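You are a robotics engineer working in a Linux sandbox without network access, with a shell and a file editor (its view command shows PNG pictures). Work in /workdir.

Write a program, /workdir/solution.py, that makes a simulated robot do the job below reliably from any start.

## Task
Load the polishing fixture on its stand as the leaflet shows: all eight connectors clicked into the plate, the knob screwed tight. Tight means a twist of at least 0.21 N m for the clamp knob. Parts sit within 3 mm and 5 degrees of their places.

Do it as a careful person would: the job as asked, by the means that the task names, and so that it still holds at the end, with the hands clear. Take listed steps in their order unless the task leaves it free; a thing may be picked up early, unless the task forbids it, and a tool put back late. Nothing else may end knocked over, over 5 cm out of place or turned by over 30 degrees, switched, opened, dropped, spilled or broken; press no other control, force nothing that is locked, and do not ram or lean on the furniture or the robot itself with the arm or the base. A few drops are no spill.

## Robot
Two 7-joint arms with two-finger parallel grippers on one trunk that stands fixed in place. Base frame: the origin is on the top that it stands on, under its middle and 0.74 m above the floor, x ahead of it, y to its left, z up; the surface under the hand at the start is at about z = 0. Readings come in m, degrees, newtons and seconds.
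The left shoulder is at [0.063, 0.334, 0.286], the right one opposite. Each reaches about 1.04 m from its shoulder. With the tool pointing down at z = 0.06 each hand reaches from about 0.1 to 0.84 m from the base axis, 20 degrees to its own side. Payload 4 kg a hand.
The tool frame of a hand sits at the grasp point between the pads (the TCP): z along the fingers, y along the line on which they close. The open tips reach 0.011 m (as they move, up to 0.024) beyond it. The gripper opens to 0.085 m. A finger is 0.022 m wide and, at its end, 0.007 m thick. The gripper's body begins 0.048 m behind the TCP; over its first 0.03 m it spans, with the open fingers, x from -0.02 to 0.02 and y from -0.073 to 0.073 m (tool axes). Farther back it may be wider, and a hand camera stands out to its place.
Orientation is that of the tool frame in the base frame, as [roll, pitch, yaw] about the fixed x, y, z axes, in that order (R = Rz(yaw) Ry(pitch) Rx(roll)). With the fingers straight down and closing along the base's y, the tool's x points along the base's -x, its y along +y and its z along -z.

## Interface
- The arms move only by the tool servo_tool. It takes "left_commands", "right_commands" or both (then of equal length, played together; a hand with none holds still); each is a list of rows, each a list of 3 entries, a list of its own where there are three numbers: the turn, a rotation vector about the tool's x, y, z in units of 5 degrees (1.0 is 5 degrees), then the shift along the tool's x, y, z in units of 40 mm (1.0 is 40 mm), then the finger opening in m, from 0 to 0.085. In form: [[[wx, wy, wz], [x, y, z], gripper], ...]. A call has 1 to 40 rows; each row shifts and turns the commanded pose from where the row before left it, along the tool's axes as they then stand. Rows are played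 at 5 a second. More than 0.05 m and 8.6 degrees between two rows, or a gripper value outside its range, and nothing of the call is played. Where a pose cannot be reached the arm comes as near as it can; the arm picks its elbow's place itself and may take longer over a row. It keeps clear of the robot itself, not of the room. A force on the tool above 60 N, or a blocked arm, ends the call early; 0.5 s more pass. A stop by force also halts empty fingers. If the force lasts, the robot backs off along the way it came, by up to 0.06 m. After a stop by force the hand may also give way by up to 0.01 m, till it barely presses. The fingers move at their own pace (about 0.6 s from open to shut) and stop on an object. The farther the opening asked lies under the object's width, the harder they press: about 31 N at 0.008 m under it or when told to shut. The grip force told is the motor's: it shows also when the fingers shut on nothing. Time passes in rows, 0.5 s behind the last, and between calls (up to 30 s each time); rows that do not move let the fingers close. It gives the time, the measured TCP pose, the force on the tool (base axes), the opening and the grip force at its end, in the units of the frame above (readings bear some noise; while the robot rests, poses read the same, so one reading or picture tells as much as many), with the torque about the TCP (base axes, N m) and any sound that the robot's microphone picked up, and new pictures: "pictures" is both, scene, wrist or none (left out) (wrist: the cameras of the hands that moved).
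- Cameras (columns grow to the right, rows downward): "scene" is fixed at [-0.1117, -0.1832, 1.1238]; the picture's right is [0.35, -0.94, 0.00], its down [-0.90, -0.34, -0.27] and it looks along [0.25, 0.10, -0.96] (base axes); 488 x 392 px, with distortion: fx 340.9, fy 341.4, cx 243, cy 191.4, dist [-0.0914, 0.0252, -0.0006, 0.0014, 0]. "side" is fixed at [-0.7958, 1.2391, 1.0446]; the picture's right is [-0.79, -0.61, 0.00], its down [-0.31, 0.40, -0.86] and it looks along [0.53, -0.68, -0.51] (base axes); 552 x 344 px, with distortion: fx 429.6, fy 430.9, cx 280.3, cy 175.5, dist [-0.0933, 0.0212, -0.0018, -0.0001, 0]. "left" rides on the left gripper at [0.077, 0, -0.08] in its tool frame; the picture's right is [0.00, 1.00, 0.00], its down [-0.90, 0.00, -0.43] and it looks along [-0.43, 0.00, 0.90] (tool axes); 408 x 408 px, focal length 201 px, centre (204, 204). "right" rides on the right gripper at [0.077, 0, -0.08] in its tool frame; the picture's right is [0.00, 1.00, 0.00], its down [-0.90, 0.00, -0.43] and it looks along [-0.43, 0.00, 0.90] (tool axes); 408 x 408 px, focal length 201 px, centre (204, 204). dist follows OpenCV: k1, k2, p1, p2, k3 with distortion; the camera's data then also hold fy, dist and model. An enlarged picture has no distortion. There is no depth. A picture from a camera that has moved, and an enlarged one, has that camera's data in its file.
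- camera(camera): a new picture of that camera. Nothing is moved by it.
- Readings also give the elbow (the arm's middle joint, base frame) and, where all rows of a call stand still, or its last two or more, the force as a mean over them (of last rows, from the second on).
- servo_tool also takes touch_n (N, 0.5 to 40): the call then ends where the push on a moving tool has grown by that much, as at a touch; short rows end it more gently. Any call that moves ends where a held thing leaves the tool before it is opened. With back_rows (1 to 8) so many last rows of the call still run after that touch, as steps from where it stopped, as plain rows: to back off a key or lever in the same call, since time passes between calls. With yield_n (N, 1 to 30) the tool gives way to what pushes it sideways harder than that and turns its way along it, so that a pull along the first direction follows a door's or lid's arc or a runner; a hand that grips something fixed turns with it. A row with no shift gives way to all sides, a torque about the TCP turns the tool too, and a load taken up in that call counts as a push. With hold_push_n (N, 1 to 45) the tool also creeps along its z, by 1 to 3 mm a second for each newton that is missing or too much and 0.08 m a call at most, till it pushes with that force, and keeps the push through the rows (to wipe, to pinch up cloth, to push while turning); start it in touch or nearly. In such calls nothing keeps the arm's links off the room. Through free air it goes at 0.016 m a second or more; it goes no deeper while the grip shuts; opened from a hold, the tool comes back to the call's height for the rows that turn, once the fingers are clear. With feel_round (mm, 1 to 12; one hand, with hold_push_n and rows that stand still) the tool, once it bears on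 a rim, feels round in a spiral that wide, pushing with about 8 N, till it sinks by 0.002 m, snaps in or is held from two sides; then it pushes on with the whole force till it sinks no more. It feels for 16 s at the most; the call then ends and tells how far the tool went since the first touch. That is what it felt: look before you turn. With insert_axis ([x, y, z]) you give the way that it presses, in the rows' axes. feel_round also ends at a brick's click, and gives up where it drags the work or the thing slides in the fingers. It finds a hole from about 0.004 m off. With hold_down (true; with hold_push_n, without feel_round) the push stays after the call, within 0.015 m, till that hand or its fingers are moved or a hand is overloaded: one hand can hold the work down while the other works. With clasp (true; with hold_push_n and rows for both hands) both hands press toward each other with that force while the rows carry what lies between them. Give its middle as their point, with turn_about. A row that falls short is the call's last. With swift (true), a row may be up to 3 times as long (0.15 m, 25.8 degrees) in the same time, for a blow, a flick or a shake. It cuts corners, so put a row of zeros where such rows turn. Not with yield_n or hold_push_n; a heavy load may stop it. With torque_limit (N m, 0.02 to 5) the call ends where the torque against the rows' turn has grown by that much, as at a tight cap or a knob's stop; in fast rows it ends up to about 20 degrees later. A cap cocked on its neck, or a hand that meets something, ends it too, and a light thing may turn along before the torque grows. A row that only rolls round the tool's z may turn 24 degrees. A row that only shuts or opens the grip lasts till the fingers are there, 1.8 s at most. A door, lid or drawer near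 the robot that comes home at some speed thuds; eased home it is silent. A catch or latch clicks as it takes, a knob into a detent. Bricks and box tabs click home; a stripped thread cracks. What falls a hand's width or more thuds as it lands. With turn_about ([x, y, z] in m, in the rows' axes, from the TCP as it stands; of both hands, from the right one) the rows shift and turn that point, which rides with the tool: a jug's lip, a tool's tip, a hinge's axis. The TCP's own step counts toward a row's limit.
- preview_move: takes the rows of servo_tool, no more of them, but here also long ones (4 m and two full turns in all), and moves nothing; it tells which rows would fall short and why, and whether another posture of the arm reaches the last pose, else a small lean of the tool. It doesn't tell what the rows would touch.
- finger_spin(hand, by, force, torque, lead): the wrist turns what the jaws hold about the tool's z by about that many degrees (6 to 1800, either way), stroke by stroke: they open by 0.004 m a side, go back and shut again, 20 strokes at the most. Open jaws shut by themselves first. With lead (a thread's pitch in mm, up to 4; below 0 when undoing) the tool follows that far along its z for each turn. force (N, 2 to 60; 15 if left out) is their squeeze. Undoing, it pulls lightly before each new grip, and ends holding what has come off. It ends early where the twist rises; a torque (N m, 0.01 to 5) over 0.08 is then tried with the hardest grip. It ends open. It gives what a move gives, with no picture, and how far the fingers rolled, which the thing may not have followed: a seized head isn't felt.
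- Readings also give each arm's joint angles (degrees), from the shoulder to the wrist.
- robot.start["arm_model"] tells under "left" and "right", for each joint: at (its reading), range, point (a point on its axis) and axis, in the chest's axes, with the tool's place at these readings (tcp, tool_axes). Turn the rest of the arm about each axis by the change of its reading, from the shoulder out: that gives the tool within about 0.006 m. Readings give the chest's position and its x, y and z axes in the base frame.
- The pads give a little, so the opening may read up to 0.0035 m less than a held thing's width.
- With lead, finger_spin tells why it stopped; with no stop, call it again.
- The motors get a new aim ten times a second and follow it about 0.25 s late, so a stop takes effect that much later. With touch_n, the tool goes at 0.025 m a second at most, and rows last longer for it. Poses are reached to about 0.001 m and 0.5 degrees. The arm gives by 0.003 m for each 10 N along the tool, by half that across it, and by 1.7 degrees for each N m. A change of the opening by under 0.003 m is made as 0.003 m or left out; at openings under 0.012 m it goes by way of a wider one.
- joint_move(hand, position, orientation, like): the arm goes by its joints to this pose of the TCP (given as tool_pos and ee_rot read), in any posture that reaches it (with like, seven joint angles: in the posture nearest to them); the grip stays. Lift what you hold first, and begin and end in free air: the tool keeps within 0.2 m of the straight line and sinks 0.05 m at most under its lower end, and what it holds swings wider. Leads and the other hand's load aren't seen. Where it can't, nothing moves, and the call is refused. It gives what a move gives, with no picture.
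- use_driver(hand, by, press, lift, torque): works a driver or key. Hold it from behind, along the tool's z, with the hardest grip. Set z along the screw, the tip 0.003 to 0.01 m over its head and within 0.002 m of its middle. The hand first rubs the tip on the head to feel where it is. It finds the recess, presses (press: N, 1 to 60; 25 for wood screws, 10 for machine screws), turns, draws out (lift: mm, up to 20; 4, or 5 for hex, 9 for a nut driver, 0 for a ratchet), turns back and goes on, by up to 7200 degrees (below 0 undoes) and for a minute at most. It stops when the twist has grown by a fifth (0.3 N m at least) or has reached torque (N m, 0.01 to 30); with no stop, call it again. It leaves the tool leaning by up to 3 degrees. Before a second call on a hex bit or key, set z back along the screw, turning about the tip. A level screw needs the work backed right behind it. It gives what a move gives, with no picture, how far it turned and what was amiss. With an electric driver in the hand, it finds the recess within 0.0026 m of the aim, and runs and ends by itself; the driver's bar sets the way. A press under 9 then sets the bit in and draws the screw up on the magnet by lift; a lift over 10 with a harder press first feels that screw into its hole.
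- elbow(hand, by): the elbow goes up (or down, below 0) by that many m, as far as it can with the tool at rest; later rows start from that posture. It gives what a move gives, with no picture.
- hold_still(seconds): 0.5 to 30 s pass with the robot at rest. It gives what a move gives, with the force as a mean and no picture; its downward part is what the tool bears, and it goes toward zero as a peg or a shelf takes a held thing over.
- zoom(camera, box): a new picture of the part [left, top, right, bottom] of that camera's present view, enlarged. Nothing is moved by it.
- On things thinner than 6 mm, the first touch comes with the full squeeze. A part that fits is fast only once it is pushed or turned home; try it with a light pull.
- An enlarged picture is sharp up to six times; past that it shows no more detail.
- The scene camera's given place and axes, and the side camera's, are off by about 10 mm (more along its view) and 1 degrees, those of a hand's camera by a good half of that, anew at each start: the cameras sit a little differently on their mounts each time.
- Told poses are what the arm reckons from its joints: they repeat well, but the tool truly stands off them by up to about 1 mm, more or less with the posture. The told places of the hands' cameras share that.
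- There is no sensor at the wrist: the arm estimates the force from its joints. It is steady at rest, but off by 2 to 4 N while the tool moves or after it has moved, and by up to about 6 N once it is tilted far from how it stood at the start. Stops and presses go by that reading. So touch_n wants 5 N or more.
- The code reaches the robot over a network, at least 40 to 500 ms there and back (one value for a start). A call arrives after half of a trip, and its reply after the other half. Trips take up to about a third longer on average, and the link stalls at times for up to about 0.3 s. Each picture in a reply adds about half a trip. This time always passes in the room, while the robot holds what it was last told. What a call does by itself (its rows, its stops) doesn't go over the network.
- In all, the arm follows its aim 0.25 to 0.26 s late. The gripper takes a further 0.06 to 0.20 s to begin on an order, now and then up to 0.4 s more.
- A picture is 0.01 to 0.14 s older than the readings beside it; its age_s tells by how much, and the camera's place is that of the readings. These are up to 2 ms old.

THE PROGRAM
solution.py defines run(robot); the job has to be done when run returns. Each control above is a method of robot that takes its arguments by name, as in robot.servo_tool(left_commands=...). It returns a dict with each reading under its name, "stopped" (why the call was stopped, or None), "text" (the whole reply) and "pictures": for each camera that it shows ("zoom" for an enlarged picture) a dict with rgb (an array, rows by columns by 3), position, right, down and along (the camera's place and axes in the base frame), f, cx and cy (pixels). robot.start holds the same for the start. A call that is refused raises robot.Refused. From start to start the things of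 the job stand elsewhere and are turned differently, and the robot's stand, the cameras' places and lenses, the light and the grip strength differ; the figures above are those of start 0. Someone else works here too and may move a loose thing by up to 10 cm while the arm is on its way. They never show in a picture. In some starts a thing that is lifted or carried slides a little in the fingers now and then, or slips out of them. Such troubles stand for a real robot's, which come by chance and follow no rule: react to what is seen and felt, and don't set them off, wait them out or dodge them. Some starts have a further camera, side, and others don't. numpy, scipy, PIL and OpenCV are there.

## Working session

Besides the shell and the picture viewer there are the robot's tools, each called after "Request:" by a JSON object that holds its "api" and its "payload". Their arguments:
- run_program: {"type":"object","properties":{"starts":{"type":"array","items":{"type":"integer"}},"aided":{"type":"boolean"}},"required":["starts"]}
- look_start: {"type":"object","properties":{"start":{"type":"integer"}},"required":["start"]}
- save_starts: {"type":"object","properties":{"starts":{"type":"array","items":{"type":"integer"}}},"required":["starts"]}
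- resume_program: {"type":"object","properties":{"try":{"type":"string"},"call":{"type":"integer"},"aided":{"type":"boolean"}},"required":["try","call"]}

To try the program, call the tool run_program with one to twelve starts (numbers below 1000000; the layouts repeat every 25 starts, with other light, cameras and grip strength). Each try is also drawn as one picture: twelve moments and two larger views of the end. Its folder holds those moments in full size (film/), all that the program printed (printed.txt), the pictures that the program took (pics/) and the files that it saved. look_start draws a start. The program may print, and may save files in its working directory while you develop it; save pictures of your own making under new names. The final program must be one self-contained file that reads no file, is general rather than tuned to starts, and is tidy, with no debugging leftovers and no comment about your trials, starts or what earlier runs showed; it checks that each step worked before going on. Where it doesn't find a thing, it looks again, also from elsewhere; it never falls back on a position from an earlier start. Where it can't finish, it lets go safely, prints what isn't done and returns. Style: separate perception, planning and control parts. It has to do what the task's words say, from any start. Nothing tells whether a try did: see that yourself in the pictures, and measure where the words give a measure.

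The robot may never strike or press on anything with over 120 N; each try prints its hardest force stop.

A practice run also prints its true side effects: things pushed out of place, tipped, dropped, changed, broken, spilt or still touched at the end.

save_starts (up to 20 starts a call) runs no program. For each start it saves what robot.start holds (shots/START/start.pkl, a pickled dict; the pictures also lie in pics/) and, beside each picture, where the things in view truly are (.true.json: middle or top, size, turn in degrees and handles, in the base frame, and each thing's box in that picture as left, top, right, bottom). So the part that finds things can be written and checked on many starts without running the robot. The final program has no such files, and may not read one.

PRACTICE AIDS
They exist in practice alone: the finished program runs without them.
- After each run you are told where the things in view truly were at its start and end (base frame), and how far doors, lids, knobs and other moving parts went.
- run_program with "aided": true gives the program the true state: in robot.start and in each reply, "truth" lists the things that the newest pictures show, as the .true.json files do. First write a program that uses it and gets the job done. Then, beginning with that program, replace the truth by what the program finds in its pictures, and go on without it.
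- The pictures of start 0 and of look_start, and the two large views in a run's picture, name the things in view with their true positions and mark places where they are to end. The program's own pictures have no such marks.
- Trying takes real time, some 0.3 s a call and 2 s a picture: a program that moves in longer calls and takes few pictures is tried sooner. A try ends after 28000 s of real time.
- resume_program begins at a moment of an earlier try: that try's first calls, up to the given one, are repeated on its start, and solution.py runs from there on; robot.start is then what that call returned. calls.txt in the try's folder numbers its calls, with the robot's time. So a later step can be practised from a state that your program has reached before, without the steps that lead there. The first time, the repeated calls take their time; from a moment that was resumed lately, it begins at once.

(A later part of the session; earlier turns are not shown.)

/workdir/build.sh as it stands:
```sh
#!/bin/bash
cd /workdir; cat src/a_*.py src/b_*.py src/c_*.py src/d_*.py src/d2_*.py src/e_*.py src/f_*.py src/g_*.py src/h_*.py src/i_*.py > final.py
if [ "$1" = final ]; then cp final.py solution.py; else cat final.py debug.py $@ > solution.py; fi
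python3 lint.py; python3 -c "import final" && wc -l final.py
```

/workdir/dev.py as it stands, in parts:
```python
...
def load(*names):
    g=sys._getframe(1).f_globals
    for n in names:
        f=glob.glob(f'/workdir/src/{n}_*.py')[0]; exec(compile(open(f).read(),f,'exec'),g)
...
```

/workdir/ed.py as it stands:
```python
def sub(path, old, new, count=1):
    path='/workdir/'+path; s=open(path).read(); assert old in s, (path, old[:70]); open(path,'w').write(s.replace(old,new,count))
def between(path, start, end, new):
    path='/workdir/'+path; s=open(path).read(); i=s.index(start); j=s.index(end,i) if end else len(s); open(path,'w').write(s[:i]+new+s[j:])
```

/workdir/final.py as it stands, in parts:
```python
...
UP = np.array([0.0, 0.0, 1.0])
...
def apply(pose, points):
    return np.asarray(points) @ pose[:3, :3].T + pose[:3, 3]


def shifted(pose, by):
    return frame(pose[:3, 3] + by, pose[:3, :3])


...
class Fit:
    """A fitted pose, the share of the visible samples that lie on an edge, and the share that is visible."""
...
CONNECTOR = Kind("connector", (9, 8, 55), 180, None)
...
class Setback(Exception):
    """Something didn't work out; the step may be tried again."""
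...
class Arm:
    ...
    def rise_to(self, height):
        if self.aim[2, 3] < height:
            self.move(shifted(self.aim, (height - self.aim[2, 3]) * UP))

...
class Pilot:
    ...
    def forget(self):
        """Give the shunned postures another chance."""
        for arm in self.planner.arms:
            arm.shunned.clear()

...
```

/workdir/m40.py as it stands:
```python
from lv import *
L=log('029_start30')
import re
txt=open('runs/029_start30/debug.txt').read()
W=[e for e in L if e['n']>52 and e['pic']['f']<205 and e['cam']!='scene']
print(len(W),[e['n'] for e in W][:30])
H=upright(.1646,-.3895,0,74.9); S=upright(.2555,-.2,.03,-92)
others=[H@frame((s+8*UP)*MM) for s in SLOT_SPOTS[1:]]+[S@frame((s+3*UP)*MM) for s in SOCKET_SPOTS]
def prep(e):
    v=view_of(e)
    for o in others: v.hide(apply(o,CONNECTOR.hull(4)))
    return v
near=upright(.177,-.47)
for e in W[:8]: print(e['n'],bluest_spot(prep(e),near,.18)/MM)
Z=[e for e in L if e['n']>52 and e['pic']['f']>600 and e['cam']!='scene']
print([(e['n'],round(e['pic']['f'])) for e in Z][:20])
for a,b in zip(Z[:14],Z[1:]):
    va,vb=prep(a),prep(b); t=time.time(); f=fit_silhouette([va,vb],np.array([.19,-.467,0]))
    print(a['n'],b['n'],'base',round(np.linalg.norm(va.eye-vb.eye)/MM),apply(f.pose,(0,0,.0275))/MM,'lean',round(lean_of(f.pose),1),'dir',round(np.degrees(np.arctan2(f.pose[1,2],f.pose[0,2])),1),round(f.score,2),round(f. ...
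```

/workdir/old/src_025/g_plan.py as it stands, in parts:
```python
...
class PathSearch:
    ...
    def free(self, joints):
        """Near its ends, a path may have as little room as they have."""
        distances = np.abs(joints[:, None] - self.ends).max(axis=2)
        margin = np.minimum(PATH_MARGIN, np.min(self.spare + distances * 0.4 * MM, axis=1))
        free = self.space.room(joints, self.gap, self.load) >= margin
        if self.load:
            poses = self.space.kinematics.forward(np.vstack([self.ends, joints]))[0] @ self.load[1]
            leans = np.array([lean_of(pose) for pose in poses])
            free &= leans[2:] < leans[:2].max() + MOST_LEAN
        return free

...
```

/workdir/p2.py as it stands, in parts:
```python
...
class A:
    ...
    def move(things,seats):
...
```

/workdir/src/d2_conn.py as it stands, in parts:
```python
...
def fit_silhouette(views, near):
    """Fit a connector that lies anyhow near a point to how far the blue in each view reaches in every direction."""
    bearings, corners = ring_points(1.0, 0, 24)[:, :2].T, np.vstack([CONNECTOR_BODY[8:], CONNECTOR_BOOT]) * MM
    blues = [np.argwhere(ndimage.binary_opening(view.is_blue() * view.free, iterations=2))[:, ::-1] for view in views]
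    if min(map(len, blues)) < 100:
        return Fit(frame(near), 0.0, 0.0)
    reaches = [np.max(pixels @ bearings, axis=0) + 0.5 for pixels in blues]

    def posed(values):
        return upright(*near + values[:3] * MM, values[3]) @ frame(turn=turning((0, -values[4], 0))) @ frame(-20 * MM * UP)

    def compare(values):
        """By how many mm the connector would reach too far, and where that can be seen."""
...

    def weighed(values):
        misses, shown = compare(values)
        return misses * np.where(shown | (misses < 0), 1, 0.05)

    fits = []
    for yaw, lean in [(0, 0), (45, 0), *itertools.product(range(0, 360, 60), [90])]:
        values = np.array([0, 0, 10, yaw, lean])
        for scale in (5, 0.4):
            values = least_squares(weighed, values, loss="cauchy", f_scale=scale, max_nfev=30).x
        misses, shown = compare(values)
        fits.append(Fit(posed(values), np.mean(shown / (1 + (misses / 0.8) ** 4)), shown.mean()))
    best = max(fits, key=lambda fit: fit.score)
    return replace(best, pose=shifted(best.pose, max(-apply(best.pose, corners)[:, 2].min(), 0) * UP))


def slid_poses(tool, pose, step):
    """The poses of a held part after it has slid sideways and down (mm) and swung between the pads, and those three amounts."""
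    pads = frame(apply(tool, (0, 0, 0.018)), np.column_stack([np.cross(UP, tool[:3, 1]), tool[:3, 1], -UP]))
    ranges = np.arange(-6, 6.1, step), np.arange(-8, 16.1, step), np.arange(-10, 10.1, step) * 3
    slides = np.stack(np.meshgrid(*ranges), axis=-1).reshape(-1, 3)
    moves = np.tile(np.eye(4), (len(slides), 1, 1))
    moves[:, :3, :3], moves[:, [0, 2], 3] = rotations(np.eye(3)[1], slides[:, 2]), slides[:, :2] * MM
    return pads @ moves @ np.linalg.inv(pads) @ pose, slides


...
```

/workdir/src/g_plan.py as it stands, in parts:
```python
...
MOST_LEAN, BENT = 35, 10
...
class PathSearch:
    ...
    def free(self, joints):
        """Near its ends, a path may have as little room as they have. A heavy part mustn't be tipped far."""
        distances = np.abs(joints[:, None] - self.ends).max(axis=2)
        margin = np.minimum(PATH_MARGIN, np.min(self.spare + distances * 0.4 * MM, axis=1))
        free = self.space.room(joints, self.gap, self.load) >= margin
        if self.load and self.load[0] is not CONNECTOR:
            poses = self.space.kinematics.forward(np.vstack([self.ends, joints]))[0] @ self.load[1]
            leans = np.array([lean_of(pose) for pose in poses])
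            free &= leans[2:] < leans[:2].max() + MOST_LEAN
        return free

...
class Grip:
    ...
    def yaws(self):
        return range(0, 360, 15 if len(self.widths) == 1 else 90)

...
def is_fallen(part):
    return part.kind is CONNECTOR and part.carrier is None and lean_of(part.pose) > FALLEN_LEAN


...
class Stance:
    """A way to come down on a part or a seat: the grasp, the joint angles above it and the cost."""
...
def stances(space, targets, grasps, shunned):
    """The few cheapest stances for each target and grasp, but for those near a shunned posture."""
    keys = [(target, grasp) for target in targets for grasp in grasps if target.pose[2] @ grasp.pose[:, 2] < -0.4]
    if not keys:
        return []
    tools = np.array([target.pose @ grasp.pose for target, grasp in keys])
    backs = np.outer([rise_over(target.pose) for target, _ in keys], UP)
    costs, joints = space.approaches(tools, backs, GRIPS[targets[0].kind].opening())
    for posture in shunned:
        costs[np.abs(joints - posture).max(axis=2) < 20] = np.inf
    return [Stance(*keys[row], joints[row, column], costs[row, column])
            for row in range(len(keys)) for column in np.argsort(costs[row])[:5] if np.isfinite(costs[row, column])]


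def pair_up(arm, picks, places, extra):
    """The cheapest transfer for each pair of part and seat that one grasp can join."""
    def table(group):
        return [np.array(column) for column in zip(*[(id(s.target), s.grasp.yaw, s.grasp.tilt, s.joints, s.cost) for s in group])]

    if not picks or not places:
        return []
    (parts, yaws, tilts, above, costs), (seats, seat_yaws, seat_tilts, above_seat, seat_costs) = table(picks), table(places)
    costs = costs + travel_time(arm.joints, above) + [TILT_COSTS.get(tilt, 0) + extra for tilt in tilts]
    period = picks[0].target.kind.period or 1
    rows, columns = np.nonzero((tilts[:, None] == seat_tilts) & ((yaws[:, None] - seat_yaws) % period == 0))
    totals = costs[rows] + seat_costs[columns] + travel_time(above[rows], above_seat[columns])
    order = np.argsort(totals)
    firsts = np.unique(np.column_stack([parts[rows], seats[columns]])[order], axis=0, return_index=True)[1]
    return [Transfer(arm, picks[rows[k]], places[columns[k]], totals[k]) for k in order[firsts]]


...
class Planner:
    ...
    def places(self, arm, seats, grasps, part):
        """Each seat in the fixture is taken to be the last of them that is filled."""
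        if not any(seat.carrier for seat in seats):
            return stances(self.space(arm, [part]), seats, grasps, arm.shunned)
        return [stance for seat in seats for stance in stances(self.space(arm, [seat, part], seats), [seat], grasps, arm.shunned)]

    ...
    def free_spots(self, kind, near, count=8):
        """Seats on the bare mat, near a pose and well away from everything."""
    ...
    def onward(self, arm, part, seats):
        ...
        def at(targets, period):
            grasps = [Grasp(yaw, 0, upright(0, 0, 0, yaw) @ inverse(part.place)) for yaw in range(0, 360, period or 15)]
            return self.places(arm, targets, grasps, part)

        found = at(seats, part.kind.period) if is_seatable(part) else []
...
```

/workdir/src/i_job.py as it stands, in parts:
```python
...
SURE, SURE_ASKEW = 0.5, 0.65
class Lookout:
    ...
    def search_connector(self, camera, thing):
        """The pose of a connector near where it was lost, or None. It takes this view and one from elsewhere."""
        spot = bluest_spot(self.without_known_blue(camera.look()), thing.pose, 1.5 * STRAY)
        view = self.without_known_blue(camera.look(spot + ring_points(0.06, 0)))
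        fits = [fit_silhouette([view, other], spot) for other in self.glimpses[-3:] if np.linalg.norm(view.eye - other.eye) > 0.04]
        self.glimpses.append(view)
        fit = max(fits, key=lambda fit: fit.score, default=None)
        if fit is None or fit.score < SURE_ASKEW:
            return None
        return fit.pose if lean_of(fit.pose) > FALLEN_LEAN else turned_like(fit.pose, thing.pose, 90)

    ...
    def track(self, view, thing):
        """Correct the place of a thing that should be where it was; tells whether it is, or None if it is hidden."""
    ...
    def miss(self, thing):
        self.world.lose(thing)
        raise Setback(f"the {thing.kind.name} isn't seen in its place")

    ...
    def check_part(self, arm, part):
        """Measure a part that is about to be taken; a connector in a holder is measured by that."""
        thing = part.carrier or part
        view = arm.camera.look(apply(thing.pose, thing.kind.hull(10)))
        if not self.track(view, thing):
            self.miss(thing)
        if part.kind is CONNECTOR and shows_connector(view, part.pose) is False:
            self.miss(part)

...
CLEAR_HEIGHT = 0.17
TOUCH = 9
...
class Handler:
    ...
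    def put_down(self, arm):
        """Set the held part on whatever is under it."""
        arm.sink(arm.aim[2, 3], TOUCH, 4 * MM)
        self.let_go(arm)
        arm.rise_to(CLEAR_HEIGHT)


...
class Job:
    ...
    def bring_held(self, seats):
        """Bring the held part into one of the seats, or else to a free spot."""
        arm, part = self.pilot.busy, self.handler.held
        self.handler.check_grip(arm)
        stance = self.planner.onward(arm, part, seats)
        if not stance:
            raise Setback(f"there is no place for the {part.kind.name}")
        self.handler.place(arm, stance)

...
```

```bash
cd /workdir; cat > t.py <<'E'
from ed import *
g='src/g_plan.py'
sub(g,'''        """Near its ends, a path may have as little room as they have. A heavy part mustn't be tipped far."""''',
'''        """Near its ends, a path may have as little room as they have.

        The wrist stays bent while it carries a part, and a heavy part mustn't be tipped far.
        """''')
sub(g,'''        if self.load and self.load[0] is not CONNECTOR:''','''        if self.load:
            free &= joints[:, 5] * np.sign(self.ends[0, 5]) > BENT / 2
        if self.load and self.load[0] is not CONNECTOR:''')
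sub(g,'''    """The few cheapest stances for each target and grasp, but for those near a shunned posture."""''',
'''    """The few cheapest stances for each target, grasp and side to which the wrist bends, but for the shunned ones."""''')
sub(g,'''    return [Stance(*keys[row], joints[row, column], costs[row, column])
            for row in range(len(keys)) for column in np.argsort(costs[row])[:5] if np.isfinite(costs[row, column])]
''','''    costs, joints = costs.reshape(len(keys), 2, -1), joints.reshape(len(keys), 2, -1, 7)
    ranks = np.argsort(np.argsort(costs))
    return [Stance(*keys[at[0]], joints[at], costs[at]) for at in zip(*np.nonzero((ranks < 4) & np.isfinite(costs)))]
''')
sub(g,'''    """The cheapest transfer for each pair of part and seat that one grasp can join."""''',
'''    """The cheapest transfer for each pair of part and seat that one grasp can join, with the wrist bent to one side."""''')
sub(g,'''    rows, columns = np.nonzero((tilts[:, None] == seat_tilts) & ((yaws[:, None] - seat_yaws) % period == 0))
''','''    same_grasp = (tilts[:, None] == seat_tilts) & ((yaws[:, None] - seat_yaws) % period == 0)
    rows, columns = np.nonzero(same_grasp & (np.outer(above[:, 5], above_seat[:, 5]) > 0))
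''')
sub(g,'''            return self.places(arm, targets, grasps, part)
''','''            return [stance for stance in self.places(arm, targets, grasps, part) if stance.joints[5] * arm.joints[5] > 0]
''')
d='src/d2_conn.py'
between(d,'    def weighed(values):','def slid_poses','''    def weighed(values):
        misses, shown = compare(values)
        return misses * np.where(shown | (misses < 0), 1, 0.05)

    def refined(values, free):
        for scale in (5, 0.4):
            change = least_squares(lambda change: weighed(values + free * change), np.zeros(5), loss="cauchy", f_scale=scale, max_nfev=30)
            values = values + free * change.x
        return values

    def rated(values, doubt):
        misses, shown = compare(values)
        return Fit(posed(values), np.mean(shown / (1 + (misses / 0.8) ** 4)) - doubt, shown.mean())

    starts = [(0, 0, 20, 0, 0), (0, 0, 20, 45, 0), *[(0, 0, 4, yaw, 90) for yaw in range(0, 360, 60)]]
    resting = [refined(np.array(start), np.array([1, 1, 0, 1, 0])) for start in starts]
    fits = [rated(values, 0) for values in resting] + [rated(refined(values, 1), 0.12) for values in resting]
    best = max(fits, key=lambda fit: fit.score)
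    return replace(best, pose=shifted(best.pose, max(-apply(best.pose, corners)[:, 2].min(), 0) * UP))


''')
sub(d,'''    """Fit a connector that lies anyhow near a point to how far the blue in each view reaches in every direction."""''',
'''    """Fit a connector near a point to how far the blue in each view reaches in every direction.

    It is more likely to stand or lie on the mat than to rest on something else.
    """''')
j='src/i_job.py'
sub(j,'''        if not self.track(view, thing):
            self.miss(thing)
        if part.kind''','''        if not self.track(view, thing) and not is_fallen(part):
            self.miss(thing)
        if part.kind''')
sub(j,'''        """Set the held part on whatever is under it."""
        arm.sink''','''        """Set the held part down on the nearest free spot, whichever way up it is."""
        arm.rise_to(CLEAR_HEIGHT)
        for spot in self.pilot.planner.free_spots(self.held.kind, self.held.pose)[:1]:
            arm.move(shifted(arm.aim, (spot.pose - self.held.pose)[:3, 3] * (1, 1, 0)), touch_n=TOUCH)
        arm.sink''')
sub(j,'''        if not stance:
            raise Setback(f"there is no place''','''        if not stance:
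            self.pilot.forget()
            raise Setback(f"there is no place''')
E
python3 t.py; ./build.sh; (python3 p2.py "range(20)" > v/p2_after.txt 2>&1 &) ; python3 m40.py; sleep 150; cat v/p2_after.txt
```

```text
unused local radius ring_points
unused local height ring_points
unused local at misses
unused local distance pedestal_edge
unused local length guesses
unused local shifts best_yaws
unused local best best_yaws
unused local windows fit_on_table
unused local spread fit_on_table
unused local outline fit_on_table
unused local tolerance fit_askew
unused local stats mat_corners
unused local cover connector_outline
unused local refined fit_silhouette
unused local rated fit_silhouette
unused local middle connector_support
unused local side fit_held_connector
unused local kind all
unused local carrier on
unused local corner sheet_balls
unused local height disc_balls
unused local tall links_room
unused local drawn_back approaches
unused local grasps stances
unused local extra pair_up
unused local part cheapest
unused local seat cheapest
unused local without obstacles
unused local arm picks
unused local grasps picks
unused local parts transfers
unused local seats transfers
unused local grasps transfers
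unused local busy transfers
unused local there by_way_of
unused local onward by_way_of
unused local point viewpoint
unused local heights viewpoint
unused local seeker is_free
unused local centre scan_closely
unused local holder survey
unused local joined open_ends
unused local guide leaflet_steps
unused local side sockets
unused globals ['RIGHTING', 'SHIFTING', 'fallen_grasp']
unknown attrs {'x': 697}
unused attrs []
long lines [357, 561, 647, 963, 967, 969, 974, 1009, 1385, 1603]
2166 final.py
104 [53, 56, 59, 62, 65, 68, 71, 74, 77, 80, 83, 86, 89, 92, 95, 98, 101, 104, 108, 109, 110, 113, 114, 117, 118, 119, 122, 124, 127, 130]
53 [ 189. -467.    0.]
56 [ 189.  -468.5    0. ]
59 [ 190.5 -468.5    0. ]
62 [ 189. -467.    0.]
65 [ 187.5 -467.     0. ]
68 [ 189. -467.    0.]
71 [ 187.5 -467.     0. ]
74 [ 193.5 -468.5    0. ]
[(55, 1208), (58, 1208), (60, 1208), (61, 1208), (64, 1208), (67, 1208), (69, 1208), (70, 1208), (73, 1208), (75, 1208), (76, 1208), (78, 1208), (79, 1208), (82, 1208), (85, 1208), (87, 1208), (88, 1208), (90, 1208), (91, 1208), (93, 1208)]
55 58 base 80 [ 199.27 -468.85    4.5 ] lean 90.0 dir -9.9 0.97 1.0 0.7
58 60 base 75 [ 199.29 -468.93    4.5 ] lean 90.0 dir -10.0 0.98 1.0 0.68
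60 61 base 91 [ 199.28 -468.68    4.5 ] lean 90.0 dir -9.9 0.63 0.65 0.86
61 64 base 87 [ 199.26 -468.71    4.5 ] lean 90.0 dir -10.1 0.63 0.65 0.53
64 67 base 81 [ 199.46 -468.92    4.5 ] lean 90.0 dir -9.9 0.85 0.88 0.63
67 69 base 92 [ 199.46 -468.9     4.5 ] lean 90.0 dir -9.9 0.84 0.88 0.67
69 70 base 92 [ 199.33 -468.79    4.5 ] lean 90.0 dir -9.8 0.63 0.65 0.65
70 73 base 187 [ 199.03 -469.43    4.5 ] lean 90.0 dir -10.3 0.63 0.67 0.81
73 75 base 86 [ 198.93 -469.54    4.5 ] lean 90.0 dir -10.2 0.51 0.52 0.77
75 76 base 92 [ 188.64 -464.61   27.5 ] lean 0.0 dir 0.0 0.21 0.96 0.64
76 78 base 87 [ 199.67 -468.93    4.5 ] lean 90.0 dir -9.9 0.51 0.52 0.7
78 79 base 92 [ 199.59 -468.82    4.5 ] lean 90.0 dir -10.1 0.64 0.67 0.95
79 82 base 90 [ 199.38 -468.53    4.5 ] lean 90.0 dir -9.7 0.64 0.65 0.75
82 85 base 81 [ 199.68 -468.57    4.5 ] lean 90.0 dir -9.9 0.98 1.0 0.74
== 0 [ 0.25 -0.  ] travel 117 cpu 11 stage/switch/tilted [0, 4, 6] helps
== 1 [ 0.26 -0.  ] travel 114 cpu 7 stage/switch/tilted [0, 3, 4] helps
== 2 [ 0.25 -0.24] travel 163 cpu 8 stage/switch/tilted [1, 6, 7] helps
== 3 [ 0.26 -0.  ] travel 106 cpu 6 stage/switch/tilted [0, 3, 4] helps
== 4 [0.21 0.05] travel 124 cpu 6 stage/switch/tilted [0, 3, 6] helps
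== 5 [ 0.25 -0.2 ] travel 183 cpu 11 stage/switch/tilted [2, 8, 8] helps
== 6 [0.25 0.  ] travel 110 cpu 6 stage/switch/tilted [0, 4, 4] helps
== 7 [ 0.25 -0.2 ] travel 191 cpu 15 stage/switch/tilted [3, 8, 6] helps
== 8 [0.21 0.05] travel 126 cpu 6 stage/switch/tilted [0, 2, 4] helps
== 9 [ 0.25 -0.  ] travel 138 cpu 10 stage/switch/tilted [1, 4, 4] helps
== 10 [ 0.25 -0.1 ] travel 129 cpu 6 stage/switch/tilted [0, 5, 4] helps
== 11 [ 0.25 -0.  ] travel 102 cpu 6 stage/switch/tilted [0, 2, 4] helps
== 12 [ 0.25 -0.  ] travel 100 cpu 6 stage/switch/tilted [0, 2, 3] helps
== 13 [0.2 0.1] travel 106 cpu 6 stage/switch/tilted [0, 3, 1] helps
== 14 [ 0.25 -0.24] travel 161 cpu 10 stage/switch/tilted [2, 8, 3] helps
== 15 [0.25 0.  ] travel 116 cpu 6 stage/switch/tilted [0, 4, 6] helps
== 16 [ 0.25 -0.2 ] travel 162 cpu 9 stage/switch/tilted [2, 8, 7] helps
== 17 [0.2  0.05] travel 104 cpu 6 stage/switch/tilted [0, 2, 4] helps
== 18 [ 0.25 -0.1 ] travel 124 cpu 6 stage/switch/tilted [0, 3, 4] helps
== 19 [ 0.25 -0.  ] travel 112 cpu 6 stage/switch/tilted [0, 3, 5] helps
```

```bash
cd /workdir; cat > t.py <<'E'
from ed import *
sub('src/i_job.py','fit.score < SURE_ASKEW:\n            return None\n        return fit.pose if lean_of','fit.score < max(SURE, 0.72 * fit.seen):\n            return None\n        return fit.pose if lean_of')
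E
python3 t.py; ./build.sh | tail -2; timeout 560 python3 p4.py "range(10)"
```

```text
long lines [357, 561, 647, 963, 967, 969, 974, 1009, 1385, 1603]
2166 final.py
0 mmmmmRRR 5.4
1 mmRmRRmR 4.9
2 mmRRmXXm 4.7
3 mmmRmRRm 5.0
4 mXmRmmmm 5.3
5 RmRXmmmX 4.0
6 RmRRRXmR 4.9
7 mXRRmXRm 4.3
8 mmXmmRRR 5.1
9 mmXmmRRm 4.6
Counter({'m': 42, 'R': 28, 62: 19, 'X': 10, 52: 8, 100: 6, -105: 6, 95: 5, 90: 5, -95: 4, -75: 3, -125: 3, -120: 3, -85: 3, 75: 2, -90: 1, -35: 1, 120: 1})
```

```bash
cd /workdir; cat src/a_geom.py src/b_view.py
```

```text
"""Load the polishing fixture: plate, eight connectors, boot guide, two ring weights, clamp knob.

The file has four parts. Perception turns pictures into poses of parts, planning turns poses into
grasps and paths, control drives the arms, and the job runs the steps of the leaflet and checks each.
Lengths are in metres and angles in degrees, unless a name or a docstring says millimetres.
"""
import copy
import itertools
from dataclasses import dataclass, field, replace
from functools import partial

import cv2
import numpy as np
from scipy import ndimage
from scipy.optimize import least_squares, linear_sum_assignment
from scipy.spatial.transform import Rotation

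cv2.setNumThreads(1)

MM = 1e-3
UP = np.array([0.0, 0.0, 1.0])
WIDEST = 0.085


# ======================================================================================================
# Geometry
# ======================================================================================================

def frame(position=(0, 0, 0), turn=None):
    pose = np.eye(4)
    pose[:3, 3] = position
    if turn is not None:
        pose[:3, :3] = turn
    return pose


def turning(vector):
    """The matrix of a rotation vector in degrees."""
    return cv2.Rodrigues(np.radians(np.asarray(vector, float)))[0]


def rotations(axis, angles):
    cross = np.cross(np.eye(3), axis)
    angles = np.radians(angles)[..., None, None]
    return np.eye(3) + np.sin(angles) * cross + (1 - np.cos(angles)) * (cross @ cross)


def turn_vector(turn):
    return Rotation.from_matrix(turn).as_rotvec(degrees=True)


def upright(x, y, z=0.0, yaw=0.0):
    return frame((x, y, z), turning((0, 0, yaw)))


def inverse(pose):
    return frame(-pose[:3, :3].T @ pose[:3, 3], pose[:3, :3].T)


def apply(pose, points):
    return np.asarray(points) @ pose[:3, :3].T + pose[:3, 3]


def shifted(pose, by):
    return frame(pose[:3, 3] + by, pose[:3, :3])


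def yaw_of(pose):
    return np.degrees(np.arctan2(pose[1, 0], pose[0, 0]))


def turned_like(pose, other, period):
    """The pose spun by whole periods, or freely if there is none, until it is nearest to the other."""
    spin = yaw_of(inverse(pose) @ other)
    return pose @ upright(0, 0, 0, period * round(spin / period) if period else spin)


def lean_of(pose):
    return np.degrees(np.arccos(np.clip(pose[2, 2], -1, 1)))


def heading(angle):
    return np.array([np.cos(np.radians(angle)), np.sin(np.radians(angle)), 0.0])


def unit(vectors):
    return vectors / np.maximum(np.linalg.norm(vectors, axis=-1, keepdims=True), 1e-12)


def apart(one, other):
    """The level distance between two poses."""
    return np.hypot(*(one[:2, 3] - other[:2, 3]))


def pointing_down(yaw, tilt=0.0):
    """Tool axes with the camera side towards yaw; a positive tilt raises the camera side."""
    return turning((0, 0, yaw)) @ np.diag([1.0, -1.0, -1.0]) @ turning((0, tilt, 0))


def box(x, y, z):
    """The two corners of a box whose ranges are given in millimetres."""
    return np.sort(np.array([x, y, z], float), axis=1).T * MM


def box_corners(low, high):
    return np.array(list(itertools.product(*zip(low, high))))


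def ring_points(radius, height, count=16):
    return np.array([radius * heading(angle) + height * UP for angle in np.arange(count) * 360 / count])


def finger_reach(gap):
    """How far the fingertips stand beyond the TCP."""
    return np.sqrt(57.15 ** 2 - (gap / 2 / MM - 5.6) ** 2) * MM - 32.35 * MM


def finger_boxes(gap):
    """The fingers, their links and the palm as boxes in the tool frame."""
    half, tip, shut = gap / 2 / MM, finger_reach(gap) / MM, 1 - gap / WIDEST
    spans = [(11, (half, half + 7), (tip - 12, tip)), (11, (half, half + 14), (tip - 42, tip - 11)),
             (20, (0, 20), (-80, -48)), (20, (0, 40), (-80, -62))]
    for width, start, end in ((19.5, (half + 8.3, tip - 45.5), (13.2, -77)),
                              (14, (half + 25.7, tip - 51), (62 - 7 * shut, -87 + 24 * shut))):
        joints = np.linspace(start, end, 4)
        for ends in zip(joints, joints[1:]):
            spans.append((width, *zip(np.min(ends, axis=0) - 6.5, np.max(ends, axis=0) + 6.5)))
    return np.array([box((-width, width), side * np.array(y), z) for width, y, z in spans for side in (-1, 1)])


# ======================================================================================================
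# Perception
# ======================================================================================================

SIGHT_LINE = frame((0.077, 0.0, -0.08), turning((0, -25.5, 0)))


def told_pose(picture):
    axes = np.stack([picture["right"], picture["down"], picture["along"]], axis=1)
    return frame(picture["position"], Rotation.from_matrix(axes).as_matrix())


class View:
    """A picture and the pose of its camera; a hand's picture also knows the tool's pose and the fingers' gap."""

    def __init__(self, picture, pose, tool=None, gap=None):
        self.image = picture["rgb"].astype(np.float32)
        self.pose, self.tool, self.gap = pose, tool, gap
        self.focal = np.array([picture["f"], picture.get("fy", picture["f"])])
        self.centre = np.array([picture["cx"], picture["cy"]]) - 0.5
        self.distortion = picture.get("dist")
        self.size = np.array(self.image.shape[1::-1])
        self.free = np.ones(self.image.shape[:2], np.uint8)
        if gap is not None:
            for low, high in finger_boxes(gap):
                self.hide(apply(self.tool, box_corners(low - MM, high + MM)))

    @property
    def eye(self):
        return self.pose[:3, 3]

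    def hide(self, points):
        """Leave out what lies behind a convex body."""
        pixels = np.clip(self.project(points), -1e4, 1e4)
        cv2.fillConvexPoly(self.free, cv2.convexHull(np.round(pixels).astype(np.int32)), 0)

    def project(self, points):
        local = (points - self.eye) @ self.pose[:3, :3]
        flat = local[..., :2] / np.maximum(local[..., 2:], 1e-4)
        if self.distortion is not None:
            k1, k2, p1, p2, k3 = self.distortion
            x, y = np.moveaxis(np.clip(flat, -2, 2), -1, 0)
            r2 = x * x + y * y
            scale = 1 + r2 * (k1 + r2 * (k2 + r2 * k3))
            flat = np.stack([x * scale + 2 * p1 * x * y + p2 * (r2 + 2 * x * x),
                             y * scale + 2 * p2 * x * y + p1 * (r2 + 2 * y * y)], axis=-1)
        return flat * self.focal + self.centre

    def shows(self, pixels, border=2):
        inside = np.clip(pixels, border, self.size - 1 - border)
        column, row = np.moveaxis(inside.astype(int), -1, 0)
        return np.all(inside == pixels, axis=-1) & (self.free[row, column] > 0)

    def brightness(self):
        return np.log(self.image.mean(axis=2) + 15)

    def is_blue(self):
        image = cv2.GaussianBlur(self.image, None, 0.8)
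        return (image @ np.float32([-0.5, -0.5, 1]) > 0.11 * (image.sum(axis=2) + 30)).astype(np.float32)

    def pixels_per_mm(self, point):
        return self.focal[0] * MM / max((point - self.eye) @ self.pose[:3, 2], 0.01)


def sample(image, pixels):
    return cv2.remap(image, pixels.astype(np.float32), None, cv2.INTER_LINEAR, borderMode=cv2.BORDER_REPLICATE)


class Outline:
    """Sample points on the edges of a part, in its own frame.

    Each has a tangent and an outward normal. Its contrast is 1 where the picture is brighter outside
    the edge, -1 where it is darker and 0 where either can be. Its facing is 1 if the edge shows only
    while its normal faces the camera, -1 if only while it faces away, and 0 if it always shows.
    """

    def __init__(self, *pieces):
        self.rows = np.vstack(pieces)
        self.points = self.rows[:, 0:3] * MM
        self.tangents, self.normals = self.rows[:, 3:6], self.rows[:, 6:9]
        self.contrast, self.facing = self.rows[:, 9], self.rows[:, 10]


def edge_rows(points, tangents, normals, contrast, facing):
    ones = np.ones((len(points), 1))
    return np.hstack([points, ones * tangents, ones * normals, ones * contrast, ones * facing])


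def line_edge(start, end, normal, count, contrast=0, facing=0):
    """Samples on a straight edge given in millimetres."""
    return edge_rows(np.linspace(start, end, count), unit(np.subtract(end, start, dtype=float)), normal, contrast, facing)


def circle_edge(centre, radius, count, contrast=0, facing=0):
    """Samples on a level circle given in millimetres."""
    normals = np.array([heading(angle) for angle in np.arange(count) * 360 / count])
    return edge_rows(np.add(centre, radius * normals), np.cross(UP, normals), normals, contrast, facing)


def polygon_edge(centre, sides, count, contrast=0, facing=0):
    """Samples on a level polygon; each side is (direction, distance, half length) in millimetres."""
    rows = []
    for direction, distance, half in sides:
        normal, along = heading(direction), heading(direction + 90) * half * 0.8
        middle = np.add(centre, normal * distance)
        rows.append(line_edge(middle - along, middle + along, normal, count, contrast, facing))
    return np.vstack(rows)


def rectangle_edge(centre, length, width, count, contrast=0, facing=0):
    sides = [(0, length / 2, width / 2), (90, width / 2, length / 2), (180, length / 2, width / 2), (270, width / 2, length / 2)]
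    return polygon_edge(centre, sides, count, contrast, facing)


def block_edge(centre, length, width, height, count, contrast):
    """The silhouette of a block: its foot on the near sides, its top on the far ones."""
    return np.vstack([rectangle_edge(centre, length, width, count, contrast, 1),
                      rectangle_edge(np.add(centre, height * UP), length, width, count, contrast, -1)])


PROFILE_STEP = 0.5
SLOPE_KERNEL = (lambda s: (s * np.exp(-s * s / 1.3) / np.sum(s * s * np.exp(-s * s / 1.3)))[None])(np.arange(-5, 6) * PROFILE_STEP)
FAINTEST_EDGE = 2.0


def find_edges(view, outline, pose, window):
    """Look across each visible sample for an edge.

    Gives the samples' indices, the normals in the picture, the pixels found and whether one was found.
    """
    points, turn = apply(pose, outline.points), pose[:3, :3].T
    normals = outline.normals @ turn
    pixels = view.project(points)
    visible = view.shows(pixels) & (outline.facing * np.sum((view.eye - points) * normals, axis=1) >= 0)
    index = np.flatnonzero(visible)
    if not len(index):
        return index, np.zeros((0, 2)), np.zeros((0, 2)), np.zeros(0, bool)
    points, pixels = points[index], pixels[index]
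    along = unit(view.project(points + 1e-4 * outline.tangents[index] @ turn) - pixels)
    across = along[:, ::-1] * (1, -1)
    across *= np.where(np.sum(across * (view.project(points + 1e-4 * normals[index]) - pixels), axis=1) < 0, -1, 1)[:, None]
    reach = int(window / PROFILE_STEP) + 6
    offsets = np.arange(-reach, reach + 1) * PROFILE_STEP
    line = pixels[:, None] + across[:, None] * offsets[:, None]
    profile = sum(sample(view.image, line + side * along[:, None]) for side in (-1.2, 0, 1.2)) / 3
    slope = cv2.filter2D(profile, -1, SLOPE_KERNEL)[:, 5:-5]
    strength = np.sqrt(np.mean(slope ** 2, axis=2))
    left, middle, right, offsets = strength[:, :-2], strength[:, 1:-1], strength[:, 2:], offsets[6:-6]
    peak = (middle >= left) & (middle > right) & (middle > FAINTEST_EDGE)
    peak &= outline.contrast[index, None] * slope[:, 1:-1].sum(axis=2) >= 0
    merit = peak * np.sqrt(middle) * np.exp(-0.5 * (offsets / window) ** 2)
    best = np.arange(len(index)), merit.argmax(axis=1)
    nudge = 0.5 * (left[best] - right[best]) / np.minimum(left[best] - 2 * middle[best] + right[best], -1e-6)
    found = pixels + across * (offsets[best[1]] + PROFILE_STEP * np.clip(nudge, -1, 1))[:, None]
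    return index, across, found, peak[best]


@dataclass
class Fit:
    """A fitted pose, the share of the visible samples that lie on an edge, and the share that is visible."""
    pose: np.ndarray
    score: float
    seen: float


def fit_outline(views, outline, pose, spread, windows, axes=None, tolerance=0.8):
    """Move an outline onto the edges in the views.

    spread tells how far the pose may be off along (mm) and about (degrees) the given axes, the base's
    by default. windows are the pixels searched to either side, round by round.
    """
    axes = np.eye(3) if axes is None else axes
    spread = np.maximum(spread, 1e-4)
    change = np.zeros(6)

    def moved(by):
        return frame(pose[:3, 3] + axes @ by[:3] * MM, turning(axes @ by[3:]) @ pose[:3, :3])

    def misses(by):
        at = moved(by)
        return np.concatenate([np.sum((view.project(apply(at, outline.points[index])) - found) * across, axis=1)
                               for view, (index, across, found, _) in zip(views, edges)])

    for window in windows:
        edges = [find_edges(view, outline, moved(change), window) for view in views]
        found_any = np.concatenate([edge[3] for edge in edges])
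        if found_any.sum() < 5:
            return Fit(moved(change), 0.0, 0.0)
        miss = misses(change)
        jacobian = np.stack([(misses(change + 0.01 * step) - miss) / 0.01 for step in np.eye(6)], axis=1)
        step = np.zeros(6)
        for scale in window * np.array([1.0, 0.5, 0.3, 0.2, 0.15, 0.15]):
            weight = found_any / (1 + ((miss + jacobian @ step) / scale) ** 2) ** 2 / max(scale, 0.6) ** 2
            normal = (jacobian.T * weight) @ jacobian + np.diag(spread ** -2.0)
            step = -np.linalg.solve(normal, (jacobian.T * weight) @ miss + change / spread ** 2)
        change += step
    on_edge = found_any & (np.abs(misses(change)) < tolerance)
    expected = len(views) * np.sum(np.where(outline.facing == 0, 1.0, 0.5))
    return Fit(moved(change), float(on_edge.mean()), len(on_edge) / expected)
```

```bash
cd /workdir; cat src/c_parts.py src/d_search.py; awk 'length>130 {print NR": "length}' final.py | wc -l; awk 'length>120' final.py | wc -l
```

```text
SOCKET_SPOTS = np.array([48 * heading(22.5 + 45 * k) for k in range(8)])
SLOT_SPOTS = np.array([(42 * (k - 1.5), 0, 0) for k in range(4)])


def slab_edge(length, width, height, chamfer, count, contrast):
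    return block_edge((0, 0, chamfer), length, width, height - 2 * chamfer, count, contrast)


def pedestal_edge(height, distance):
    return polygon_edge((0, 0, height), [(11.25 + 22.5 * k, distance, 7.2) for k in range(16)], 2, -1)


def ring_outline(radius):
    return Outline(circle_edge((0, 0, 13.8), radius - 0.1, 48), circle_edge((0, 0, 14), 6.7, 20, 1, -1),
                   circle_edge((0, 0, 14), 6.7, 20, 0, 1))


STAND_OUTLINE = Outline(slab_edge(160, 110, 8, 2, 18, 1), pedestal_edge(30, 36.3), pedestal_edge(29, 37.3))
PLATE_OUTLINE = Outline(circle_edge((0, 0, 10), 64.92, 80, 0, -1), circle_edge((0, 0, 10), 64.92, 40, 0, 1),
                        *[block_edge(spot + 10 * UP, 15.22, 14.2, 3, 4, 1) for spot in SOCKET_SPOTS],
                        *[circle_edge((side * 26, 0, 10), 4.58, 12) for side in (-1, 1)])
GUIDE_OUTLINE = Outline(circle_edge((0, 0, 4), 62, 80, 0, -1), circle_edge((0, 0, 0), 62, 80, 0, 1),
                        *[circle_edge(spot + 4 * UP, 5.25, 12, 1) for spot in SOCKET_SPOTS])
HOLDER_OUTLINE = Outline(slab_edge(170, 44, 8, 1.5, 10, 0), *[rectangle_edge(spot + 17 * UP, 16.78, 15.8, 4, -1) for spot in SLOT_SPOTS])
KNOB_OUTLINE = Outline(circle_edge((0, 0, 14), 15.5, 60, 1, -1), circle_edge((0, 0, 6), 15.85, 60, 1, 1))
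KNOB_CAP_OUTLINE = Outline(circle_edge((0, 0, 17.4), 12.3, 40), circle_edge((0, 0, 16.2), 13.52, 40), circle_edge((0, 0, 6), 15.85, 30, 1, 1))


def open_fingers_outline(gap):
    """The edges of both open fingertips that the hand's own camera sees, in the tool frame."""
    half = gap / 2 / MM
    pieces = []
    for side in (-1, 1):
        def at(x, out, z):
            return x, side * (half + out), z
        pieces += [line_edge(at(-10.73, 0, -24), at(-10.73, 0, 4), (-1, 0, 0), 20, 1),
                   line_edge(at(-5.5, 0, 11.32), at(5.5, 0, 11.32), (0, 0, 1), 10, 1),
                   line_edge(at(11.24, 1.53, -24.5), at(11.24, 1.5, 3), (0, side, 0), 20, 1),
                   line_edge(at(11.24, 6.57, -24.5), at(11.24, 6.53, -3), (0, side, 0), 16, -1),
                   line_edge(at(11.24, 2, -26), at(11.24, 5.5, -26), (0, 0, 1), 8),
                   line_edge(at(9.7, 1.5, 10), at(9.7, 5.5, 10), (0, 0, 1), 8),
                   line_edge(at(6.5, 14.17, -22), at(6.5, 14.15, -12), (0, side, 0), 8, 1)]
    return Outline(*pieces)


def edge_support(view, channel, outline, poses, reach):
    """For each pose, how well a channel of the picture changes across the outline, reach pixels to either side."""
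    grey = cv2.GaussianBlur(channel, None, reach / 2)
    turns = poses[:, :3, :3].transpose(0, 2, 1)
    points, normals = outline.points @ turns + poses[:, None, :3, 3], outline.normals @ turns
    pixels = view.project(points)
    across = unit(view.project(points + 1e-4 * outline.tangents @ turns) - pixels)[..., ::-1] * (1, -1)
    across *= np.sign(np.sum(across * (view.project(points + 1e-4 * normals) - pixels), axis=-1, keepdims=True)) * reach
    step = sample(grey, pixels + across) - sample(grey, pixels - across)
    step = np.where(outline.contrast == 0, np.abs(step), outline.contrast * step)
    visible = view.shows(pixels) & (outline.facing * np.sum((view.eye - points) * normals, axis=-1) >= 0)
    return np.mean(np.tanh(step / 0.3) * visible, axis=1)


def find_mount(views):
    """Where the camera truly sits on the hand, from enlarged views of the open fingers."""
    outline, tool = open_fingers_outline(views[0].gap), views[0].tool
    for view in views:
        view.free[:] = 1
    across, along = np.arange(-10, 11) * 1.5 * MM, np.arange(-15, 16) * 2 * MM
    fits = []
    for depths in np.array_split(along, 10):
        shifts = np.array(list(itertools.product(across, across, depths))) @ views[0].pose[:3, :3].T
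        poses = np.array([shifted(tool, shift) for shift in shifts])
        start = poses[np.argmax(sum(edge_support(view, view.brightness(), outline, poses, 5) for view in views))]
        fits.append(fit_outline(views, outline, start, (5, 5, 5, 0.7, 0.7, 0.7), (8, 6, 4, 3, 2, 2), tool[:3, :3]))
    best = max(fits, key=lambda fit: fit.score * fit.seen)
    return inverse(best.pose) @ views[0].pose, best.score


def board_outline():
    foot, top, side = np.array(LEAFLET_FOOT), np.array(LEAFLET_TOP), np.array([210.0, 0, 0])
    up = unit(top - foot)
    return Outline(line_edge(foot - 0.95 * side, foot + 0.95 * side, -up, 30), line_edge(top - 0.95 * side, top + 0.95 * side, up, 20),
                   *[line_edge(foot + sign * side + 10 * up, top + sign * side - 10 * up, (sign, 0, 0), 20) for sign in (-1, 1)])


LEAFLET_FOOT, LEAFLET_TOP = (0, -96.5, 2), (0, 54.5, 265)


@dataclass(frozen=True, eq=False)
class Kind:
    """What a kind of part looks like.

    size is its length, width and height in mm, and it repeats after period degrees. A round part's
    profile lists radii and heights that enclose it. Its edges stray from its outline by rough mm.
    Shifted lengthwise by one of its echoes, it looks much the same.
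    """
    name: str
    size: tuple
    period: float
    outline: Outline
    profile: tuple = ()
    rough: float = 0.3
    echoes: tuple = ()

    @property
    def is_round(self):
        return bool(self.profile)

    @property
    def radius(self):
        return (self.size[0] if self.is_round else np.hypot(*self.size[:2])) / 2 * MM

    def covers(self, point):
        """Whether a point, given in the part's frame, lies over its footprint."""
        return np.hypot(*point[:2]) < self.radius if self.is_round else np.all(np.abs(point[:2]) < np.multiply(self.size[:2], MM / 2))

    def hull(self, grow=0.0):
        """Points that enclose the part, with grow mm to spare."""
        if self.is_round:
            return np.vstack([ring_points(radius + grow, height) for radius, height in self.profile]) * MM
        length, width, height = np.add(self.size, (2 * grow, 2 * grow, grow))
        return box_corners((-length / 2, -width / 2, -grow), (length / 2, width / 2, height)) * MM


STAND = Kind("stand", (160, 110, 40), 180, STAND_OUTLINE)
HOLDER = Kind("connector holder", (170, 44, 17), 180, HOLDER_OUTLINE, echoes=(-42, 42))
PLATE = Kind("polishing plate", (130, 130, 95), 180, PLATE_OUTLINE, ((65, 0), (65, 13), (6, 95)))
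GUIDE = Kind("boot guide", (124, 124, 28.5), 45, GUIDE_OUTLINE, ((62, 0), (62, 4), (15, 28.5)))
LARGE_RING = Kind("large ring weight", (56, 56, 14), 0, ring_outline(28), ((28, 0), (28, 14)))
SMALL_RING = Kind("small ring weight", (42, 42, 14), 0, ring_outline(21), ((21, 0), (21, 14)))
KNOB = Kind("clamp knob", (32, 32, 18), 0, KNOB_OUTLINE, ((16, 0), (16, 18)), 0.5)
CONNECTOR = Kind("connector", (9, 8, 55), 180, None)
LEAFLET = Kind("leaflet", (420, 193, 265), 360, board_outline())


def mat_share(view):
    """For each pixel, how much it looks like the bench mat: the greenest wide surface in the picture."""
    image = cv2.GaussianBlur(view.image, None, 0.7)
    light = image.sum(axis=2) + 1
    tint = image / light[..., None]
    green = (tint @ (-0.6, 1, -0.4)) * (view.free > 0) * (light > 150)
    seeds = green >= np.percentile(green, 90)
    off = np.linalg.norm(tint - np.median(tint[seeds], axis=0), axis=2)
    return np.clip((0.04 - off) / 0.015, 0, 1).astype(np.float32) * (light > 0.42 * np.median(light[seeds]))


class TableMap:
    """A view laid flat on the table: 1 where something lies, -1 on the bare mat, 0 where it isn't shown."""

    def __init__(self, view, centre, reach, cell=2.5 * MM, height=8 * MM):
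        steps = np.arange(-reach, reach, cell)
        self.cell, self.slack = cell, (1.5 + 1.2 / view.pixels_per_mm(np.append(centre[:2], 0))) * MM
        self.points = np.stack(np.broadcast_arrays(centre[0] + steps, centre[1] + steps[:, None], height), axis=-1)
        pixels = view.project(self.points)
        self.filled = ((1 - 2 * sample(mat_share(view), pixels)) * view.shows(pixels)).astype(np.float32)

    def stencil(self, length, width, is_round, yaw, band=12 * MM):
        half = int((np.hypot(length, width) / 2 + self.slack + band) / self.cell) + 1
        y, x = np.mgrid[-half:half + 1, -half:half + 1] * self.cell
        along, across, _ = np.moveaxis(np.stack([x, y, 0 * x], axis=-1) @ turning((0, 0, yaw)), -1, 0)
        out = np.hypot(x, y) - length / 2 if is_round else np.maximum(np.abs(along) - length / 2, np.abs(across) - width / 2)
        inside = np.clip(-out / self.slack, 0, 1) * (out > -band)
        around = np.clip(out / self.slack - 0.3, 0, 1) * (out < self.slack + band)
        return ((inside / inside.sum() - around / around.sum()) / 2).astype(np.float32)

    def guesses(self, kind, count=3, least=0.6):
        """The poses at which the kind's footprint stands out best against the mat."""
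        yaws = [0] if kind.is_round else np.arange(0, 180, 6)
        length, width = np.array(kind.size[:2]) * MM
        match = np.array([cv2.filter2D(self.filled, -1, self.stencil(length, width, kind.is_round, yaw),
                                       borderType=cv2.BORDER_CONSTANT) for yaw in yaws])
        best, poses = match.max(axis=0), []
        while len(poses) < count and best.max() > least:
            row, column = np.unravel_index(best.argmax(), best.shape)
            poses.append(upright(*self.points[row, column, :2], 0, yaws[match[:, row, column].argmax()]))
            best[np.linalg.norm(self.points - self.points[row, column], axis=-1) < max(0.7 * width, 0.04)] = 0
        return poses


def best_yaws(view, kind, pose):
    """The turns of a plate or a guide at which its circle of eight sockets or holes matches the view."""
    shifts = list(itertools.product((-2 * MM, 0, 2 * MM), repeat=2))
    poses = np.array([pose @ upright(x, y, 0, yaw) for yaw in np.arange(0, 45, 3) for x, y in shifts])
    best = poses[edge_support(view, view.brightness(), kind.outline, poses, max(1.5, 2 * view.pixels_per_mm(pose[:3, 3]))).argmax()]
    return [best @ upright(0, 0, 0, yaw) for yaw in np.arange(0, kind.period, 45)]


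def fit_on_table(view, kind, pose, any_yaw=False):
    """Fit a part that stands upright within a few millimetres of the pose."""
    scale = view.pixels_per_mm(pose[:3, 3])
    starts = [pose @ upright(shift * MM, 0) for shift in (0, *kind.echoes)]
    if any_yaw and kind.is_round and kind.period:
        starts = best_yaws(view, kind, pose)
    windows = np.maximum(np.array([5, 3, 1.5, 0.8, 0.5]) * scale, 2)
    spread = (4, 4, 0.7 * (kind.radius > 0.02), 0, 0, 4 if kind.period else 0)
    outline = kind.outline or connector_outline(view, pose)
    fits = [fit_outline([view], outline, start, spread, windows, tolerance=max(0.6, kind.rough * scale)) for start in starts]
    return max(fits, key=lambda fit: fit.score * fit.seen)


LEANING = [(lean, direction) for lean in (8, 16, 24) for direction in range(0, 360, 45)]
LEDGES = (0, 8, 16, 30, 42)


def askew_guesses(view, kind, near, reach, count=6):
    """Poses near this one at which the rim of a round part shows best.

    It may lean on something, or lie level on a low ledge or at the height of that pose.
    """
    radius, height = kind.profile[1]
    rim, step = Outline(circle_edge((0, 0, height), radius, 28)), (1.5 + radius / 20) * MM
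    rests = [frame(kind.radius * np.sin(np.radians(lean)) * UP, turning(lean * heading(direction))) for lean, direction in LEANING]
    rests += [frame(ledge * UP) for ledge in (*np.multiply(LEDGES, MM), near[2, 3])]
    spots = np.array(list(itertools.product(np.arange(-reach, reach, step), repeat=2))) + near[:2, 3]
    channels, blur, found = (view.brightness(), 0.4 * mat_share(view)), max(1.5, step / MM * view.pixels_per_mm(near[:3, 3])), []
    for rest in rests:
        poses = np.tile(rest, (len(spots), 1, 1))
        poses[:, :2, 3] = spots
        support = sum(edge_support(view, channel, rim, poses, blur) for channel in channels)
        found += [(support[k], poses[k]) for k in np.argsort(-support)[:2]]
    return [pose for _, pose in sorted(found, key=lambda pair: -pair[0])[:count]]


def fit_askew(view, kind, near, reach):
    """Fit a round part that has come to rest on something, within reach of a pose."""
    scale = view.pixels_per_mm(near[:3, 3])
    windows, tolerance = np.maximum(np.array([5, 4, 3, 1.5, 0.8, 0.5]) * scale, 2), max(0.6, kind.rough * scale)
    rim = Outline(kind.outline.rows[np.hypot(*kind.outline.points[:, :2].T) > 0.95 * kind.radius])
    starts = [near]
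    for guess in askew_guesses(view, kind, near, reach):
        guess = fit_outline([view], rim, guess, (4, 4, 4, 3, 3, 0), windows[:3]).pose
        starts += best_yaws(view, kind, guess) if kind.period else [guess]
    fits = [fit_outline([view], kind.outline, start, (4, 4, 5, 5, 5, 4 * bool(kind.period)), windows, tolerance=tolerance) for start in starts]
    return max(fits, key=lambda fit: fit.score * fit.seen * (fit.pose[2, 3] > -3 * MM))


def guess_leaflet(view):
    """The pose at which the board's foot and sides stand out best against the mat, facing the robot's side."""
    rows = LEAFLET.outline.rows
    sparse = Outline(rows[(rows[:, 2] < 150)][::2])
    sparse.contrast[:] = 1
    mat = mat_share(view) * 0.4
    spots = np.array(list(itertools.product(np.arange(0.1, 0.9, 0.02), np.arange(-0.6, 0.6, 0.02), [0])))
    found = []
    for yaw in np.arange(-170, -10, 4):
        poses = np.tile(upright(0, 0, 0, yaw), (len(spots), 1, 1))
        poses[:, :3, 3] = spots
        support = edge_support(view, mat, sparse, poses, 16 * view.pixels_per_mm(np.array([0.4, 0, 0])))
        found.append((support.max(), poses[support.argmax()]))
    return [pose for _, pose in sorted(found, key=lambda pair: -pair[0])[:4]]


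def fit_leaflet(views, pose, off):
    scale = min(view.pixels_per_mm(pose[:3, 3]) for view in views)
    windows = np.maximum(off * scale * np.array([1, 0.6, 0.35, 0.2, 0.1, 0.05]), 2)
    return fit_outline(views, LEAFLET.outline, pose, (off, off, off / 3, 0, 0, off / 8), windows, tolerance=1.2)


def mat_corners(view):
    """The corners of the part of the mat that the view shows, counter-clockwise."""
    table = TableMap(view, (0.3, 0), 1.1, 5 * MM, 0.0)
    bare = cv2.morphologyEx((table.filled < -0.8).astype(np.uint8), cv2.MORPH_OPEN, np.ones((4, 4)))
    count, labels, stats, _ = cv2.connectedComponentsWithStats(bare)
    wide = [k for k in range(1, count) if stats[k, cv2.CC_STAT_AREA] * table.cell ** 2 > 0.006]
    hull = cv2.convexHull(table.points[np.isin(labels, wide)][:, :2].astype(np.float32))
    return cv2.approxPolyDP(hull, 0.012, True)[:, 0].astype(float)


def bench_frame(stand, leaflet):
    """The stand's frame, which is square with the bench, turned so that y points to the leaflet's side."""
    return stand @ upright(0, 0, 0, 0 if stand[:3, 1] @ leaflet[:3, 1] > 0 else 180)


def find_partition(corners, bench, leaflet):
    """The frame of the partition, which stands behind both the mat and the leaflet; y points through it."""
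    feet = apply(leaflet, [(-0.21, 0.1, 0), (0.21, 0.1, 0)])[:, :2]
    return bench @ upright(0, np.max((np.vstack([corners, feet]) - bench[:2, 3]) @ bench[:2, 1]))


def placed_outline(kind, pose):
    rows = kind.outline.rows.copy()
    rows[:, 0:3] = apply(pose, kind.outline.points) / MM
    rows[:, 3:6], rows[:, 6:9] = kind.outline.tangents @ pose[:3, :3].T, kind.outline.normals @ pose[:3, :3].T
    return rows


def find_drift(view, landmarks):
    """The move that takes a fixed camera from its told place to the one from which it sees the (kind, pose) landmarks."""
    eye = frame(view.eye)
    outline = Outline(*[placed_outline(kind, inverse(eye) @ pose) for kind, pose in landmarks])
    coarse = Outline(outline.rows[::3])
    steps = np.arange(-12, 13) * 4 * MM
    poses = np.array([shifted(eye, (x, y, 0)) for x in steps for y in steps])
    start = poses[edge_support(view, view.brightness(), coarse, poses, 2).argmax()]
    fit = fit_outline([view], outline, start, (10, 10, 15, 0.6, 0.6, 0.8), (5, 4, 3, 2, 2))
    return eye @ inverse(fit.pose), fit.score
33
73
```

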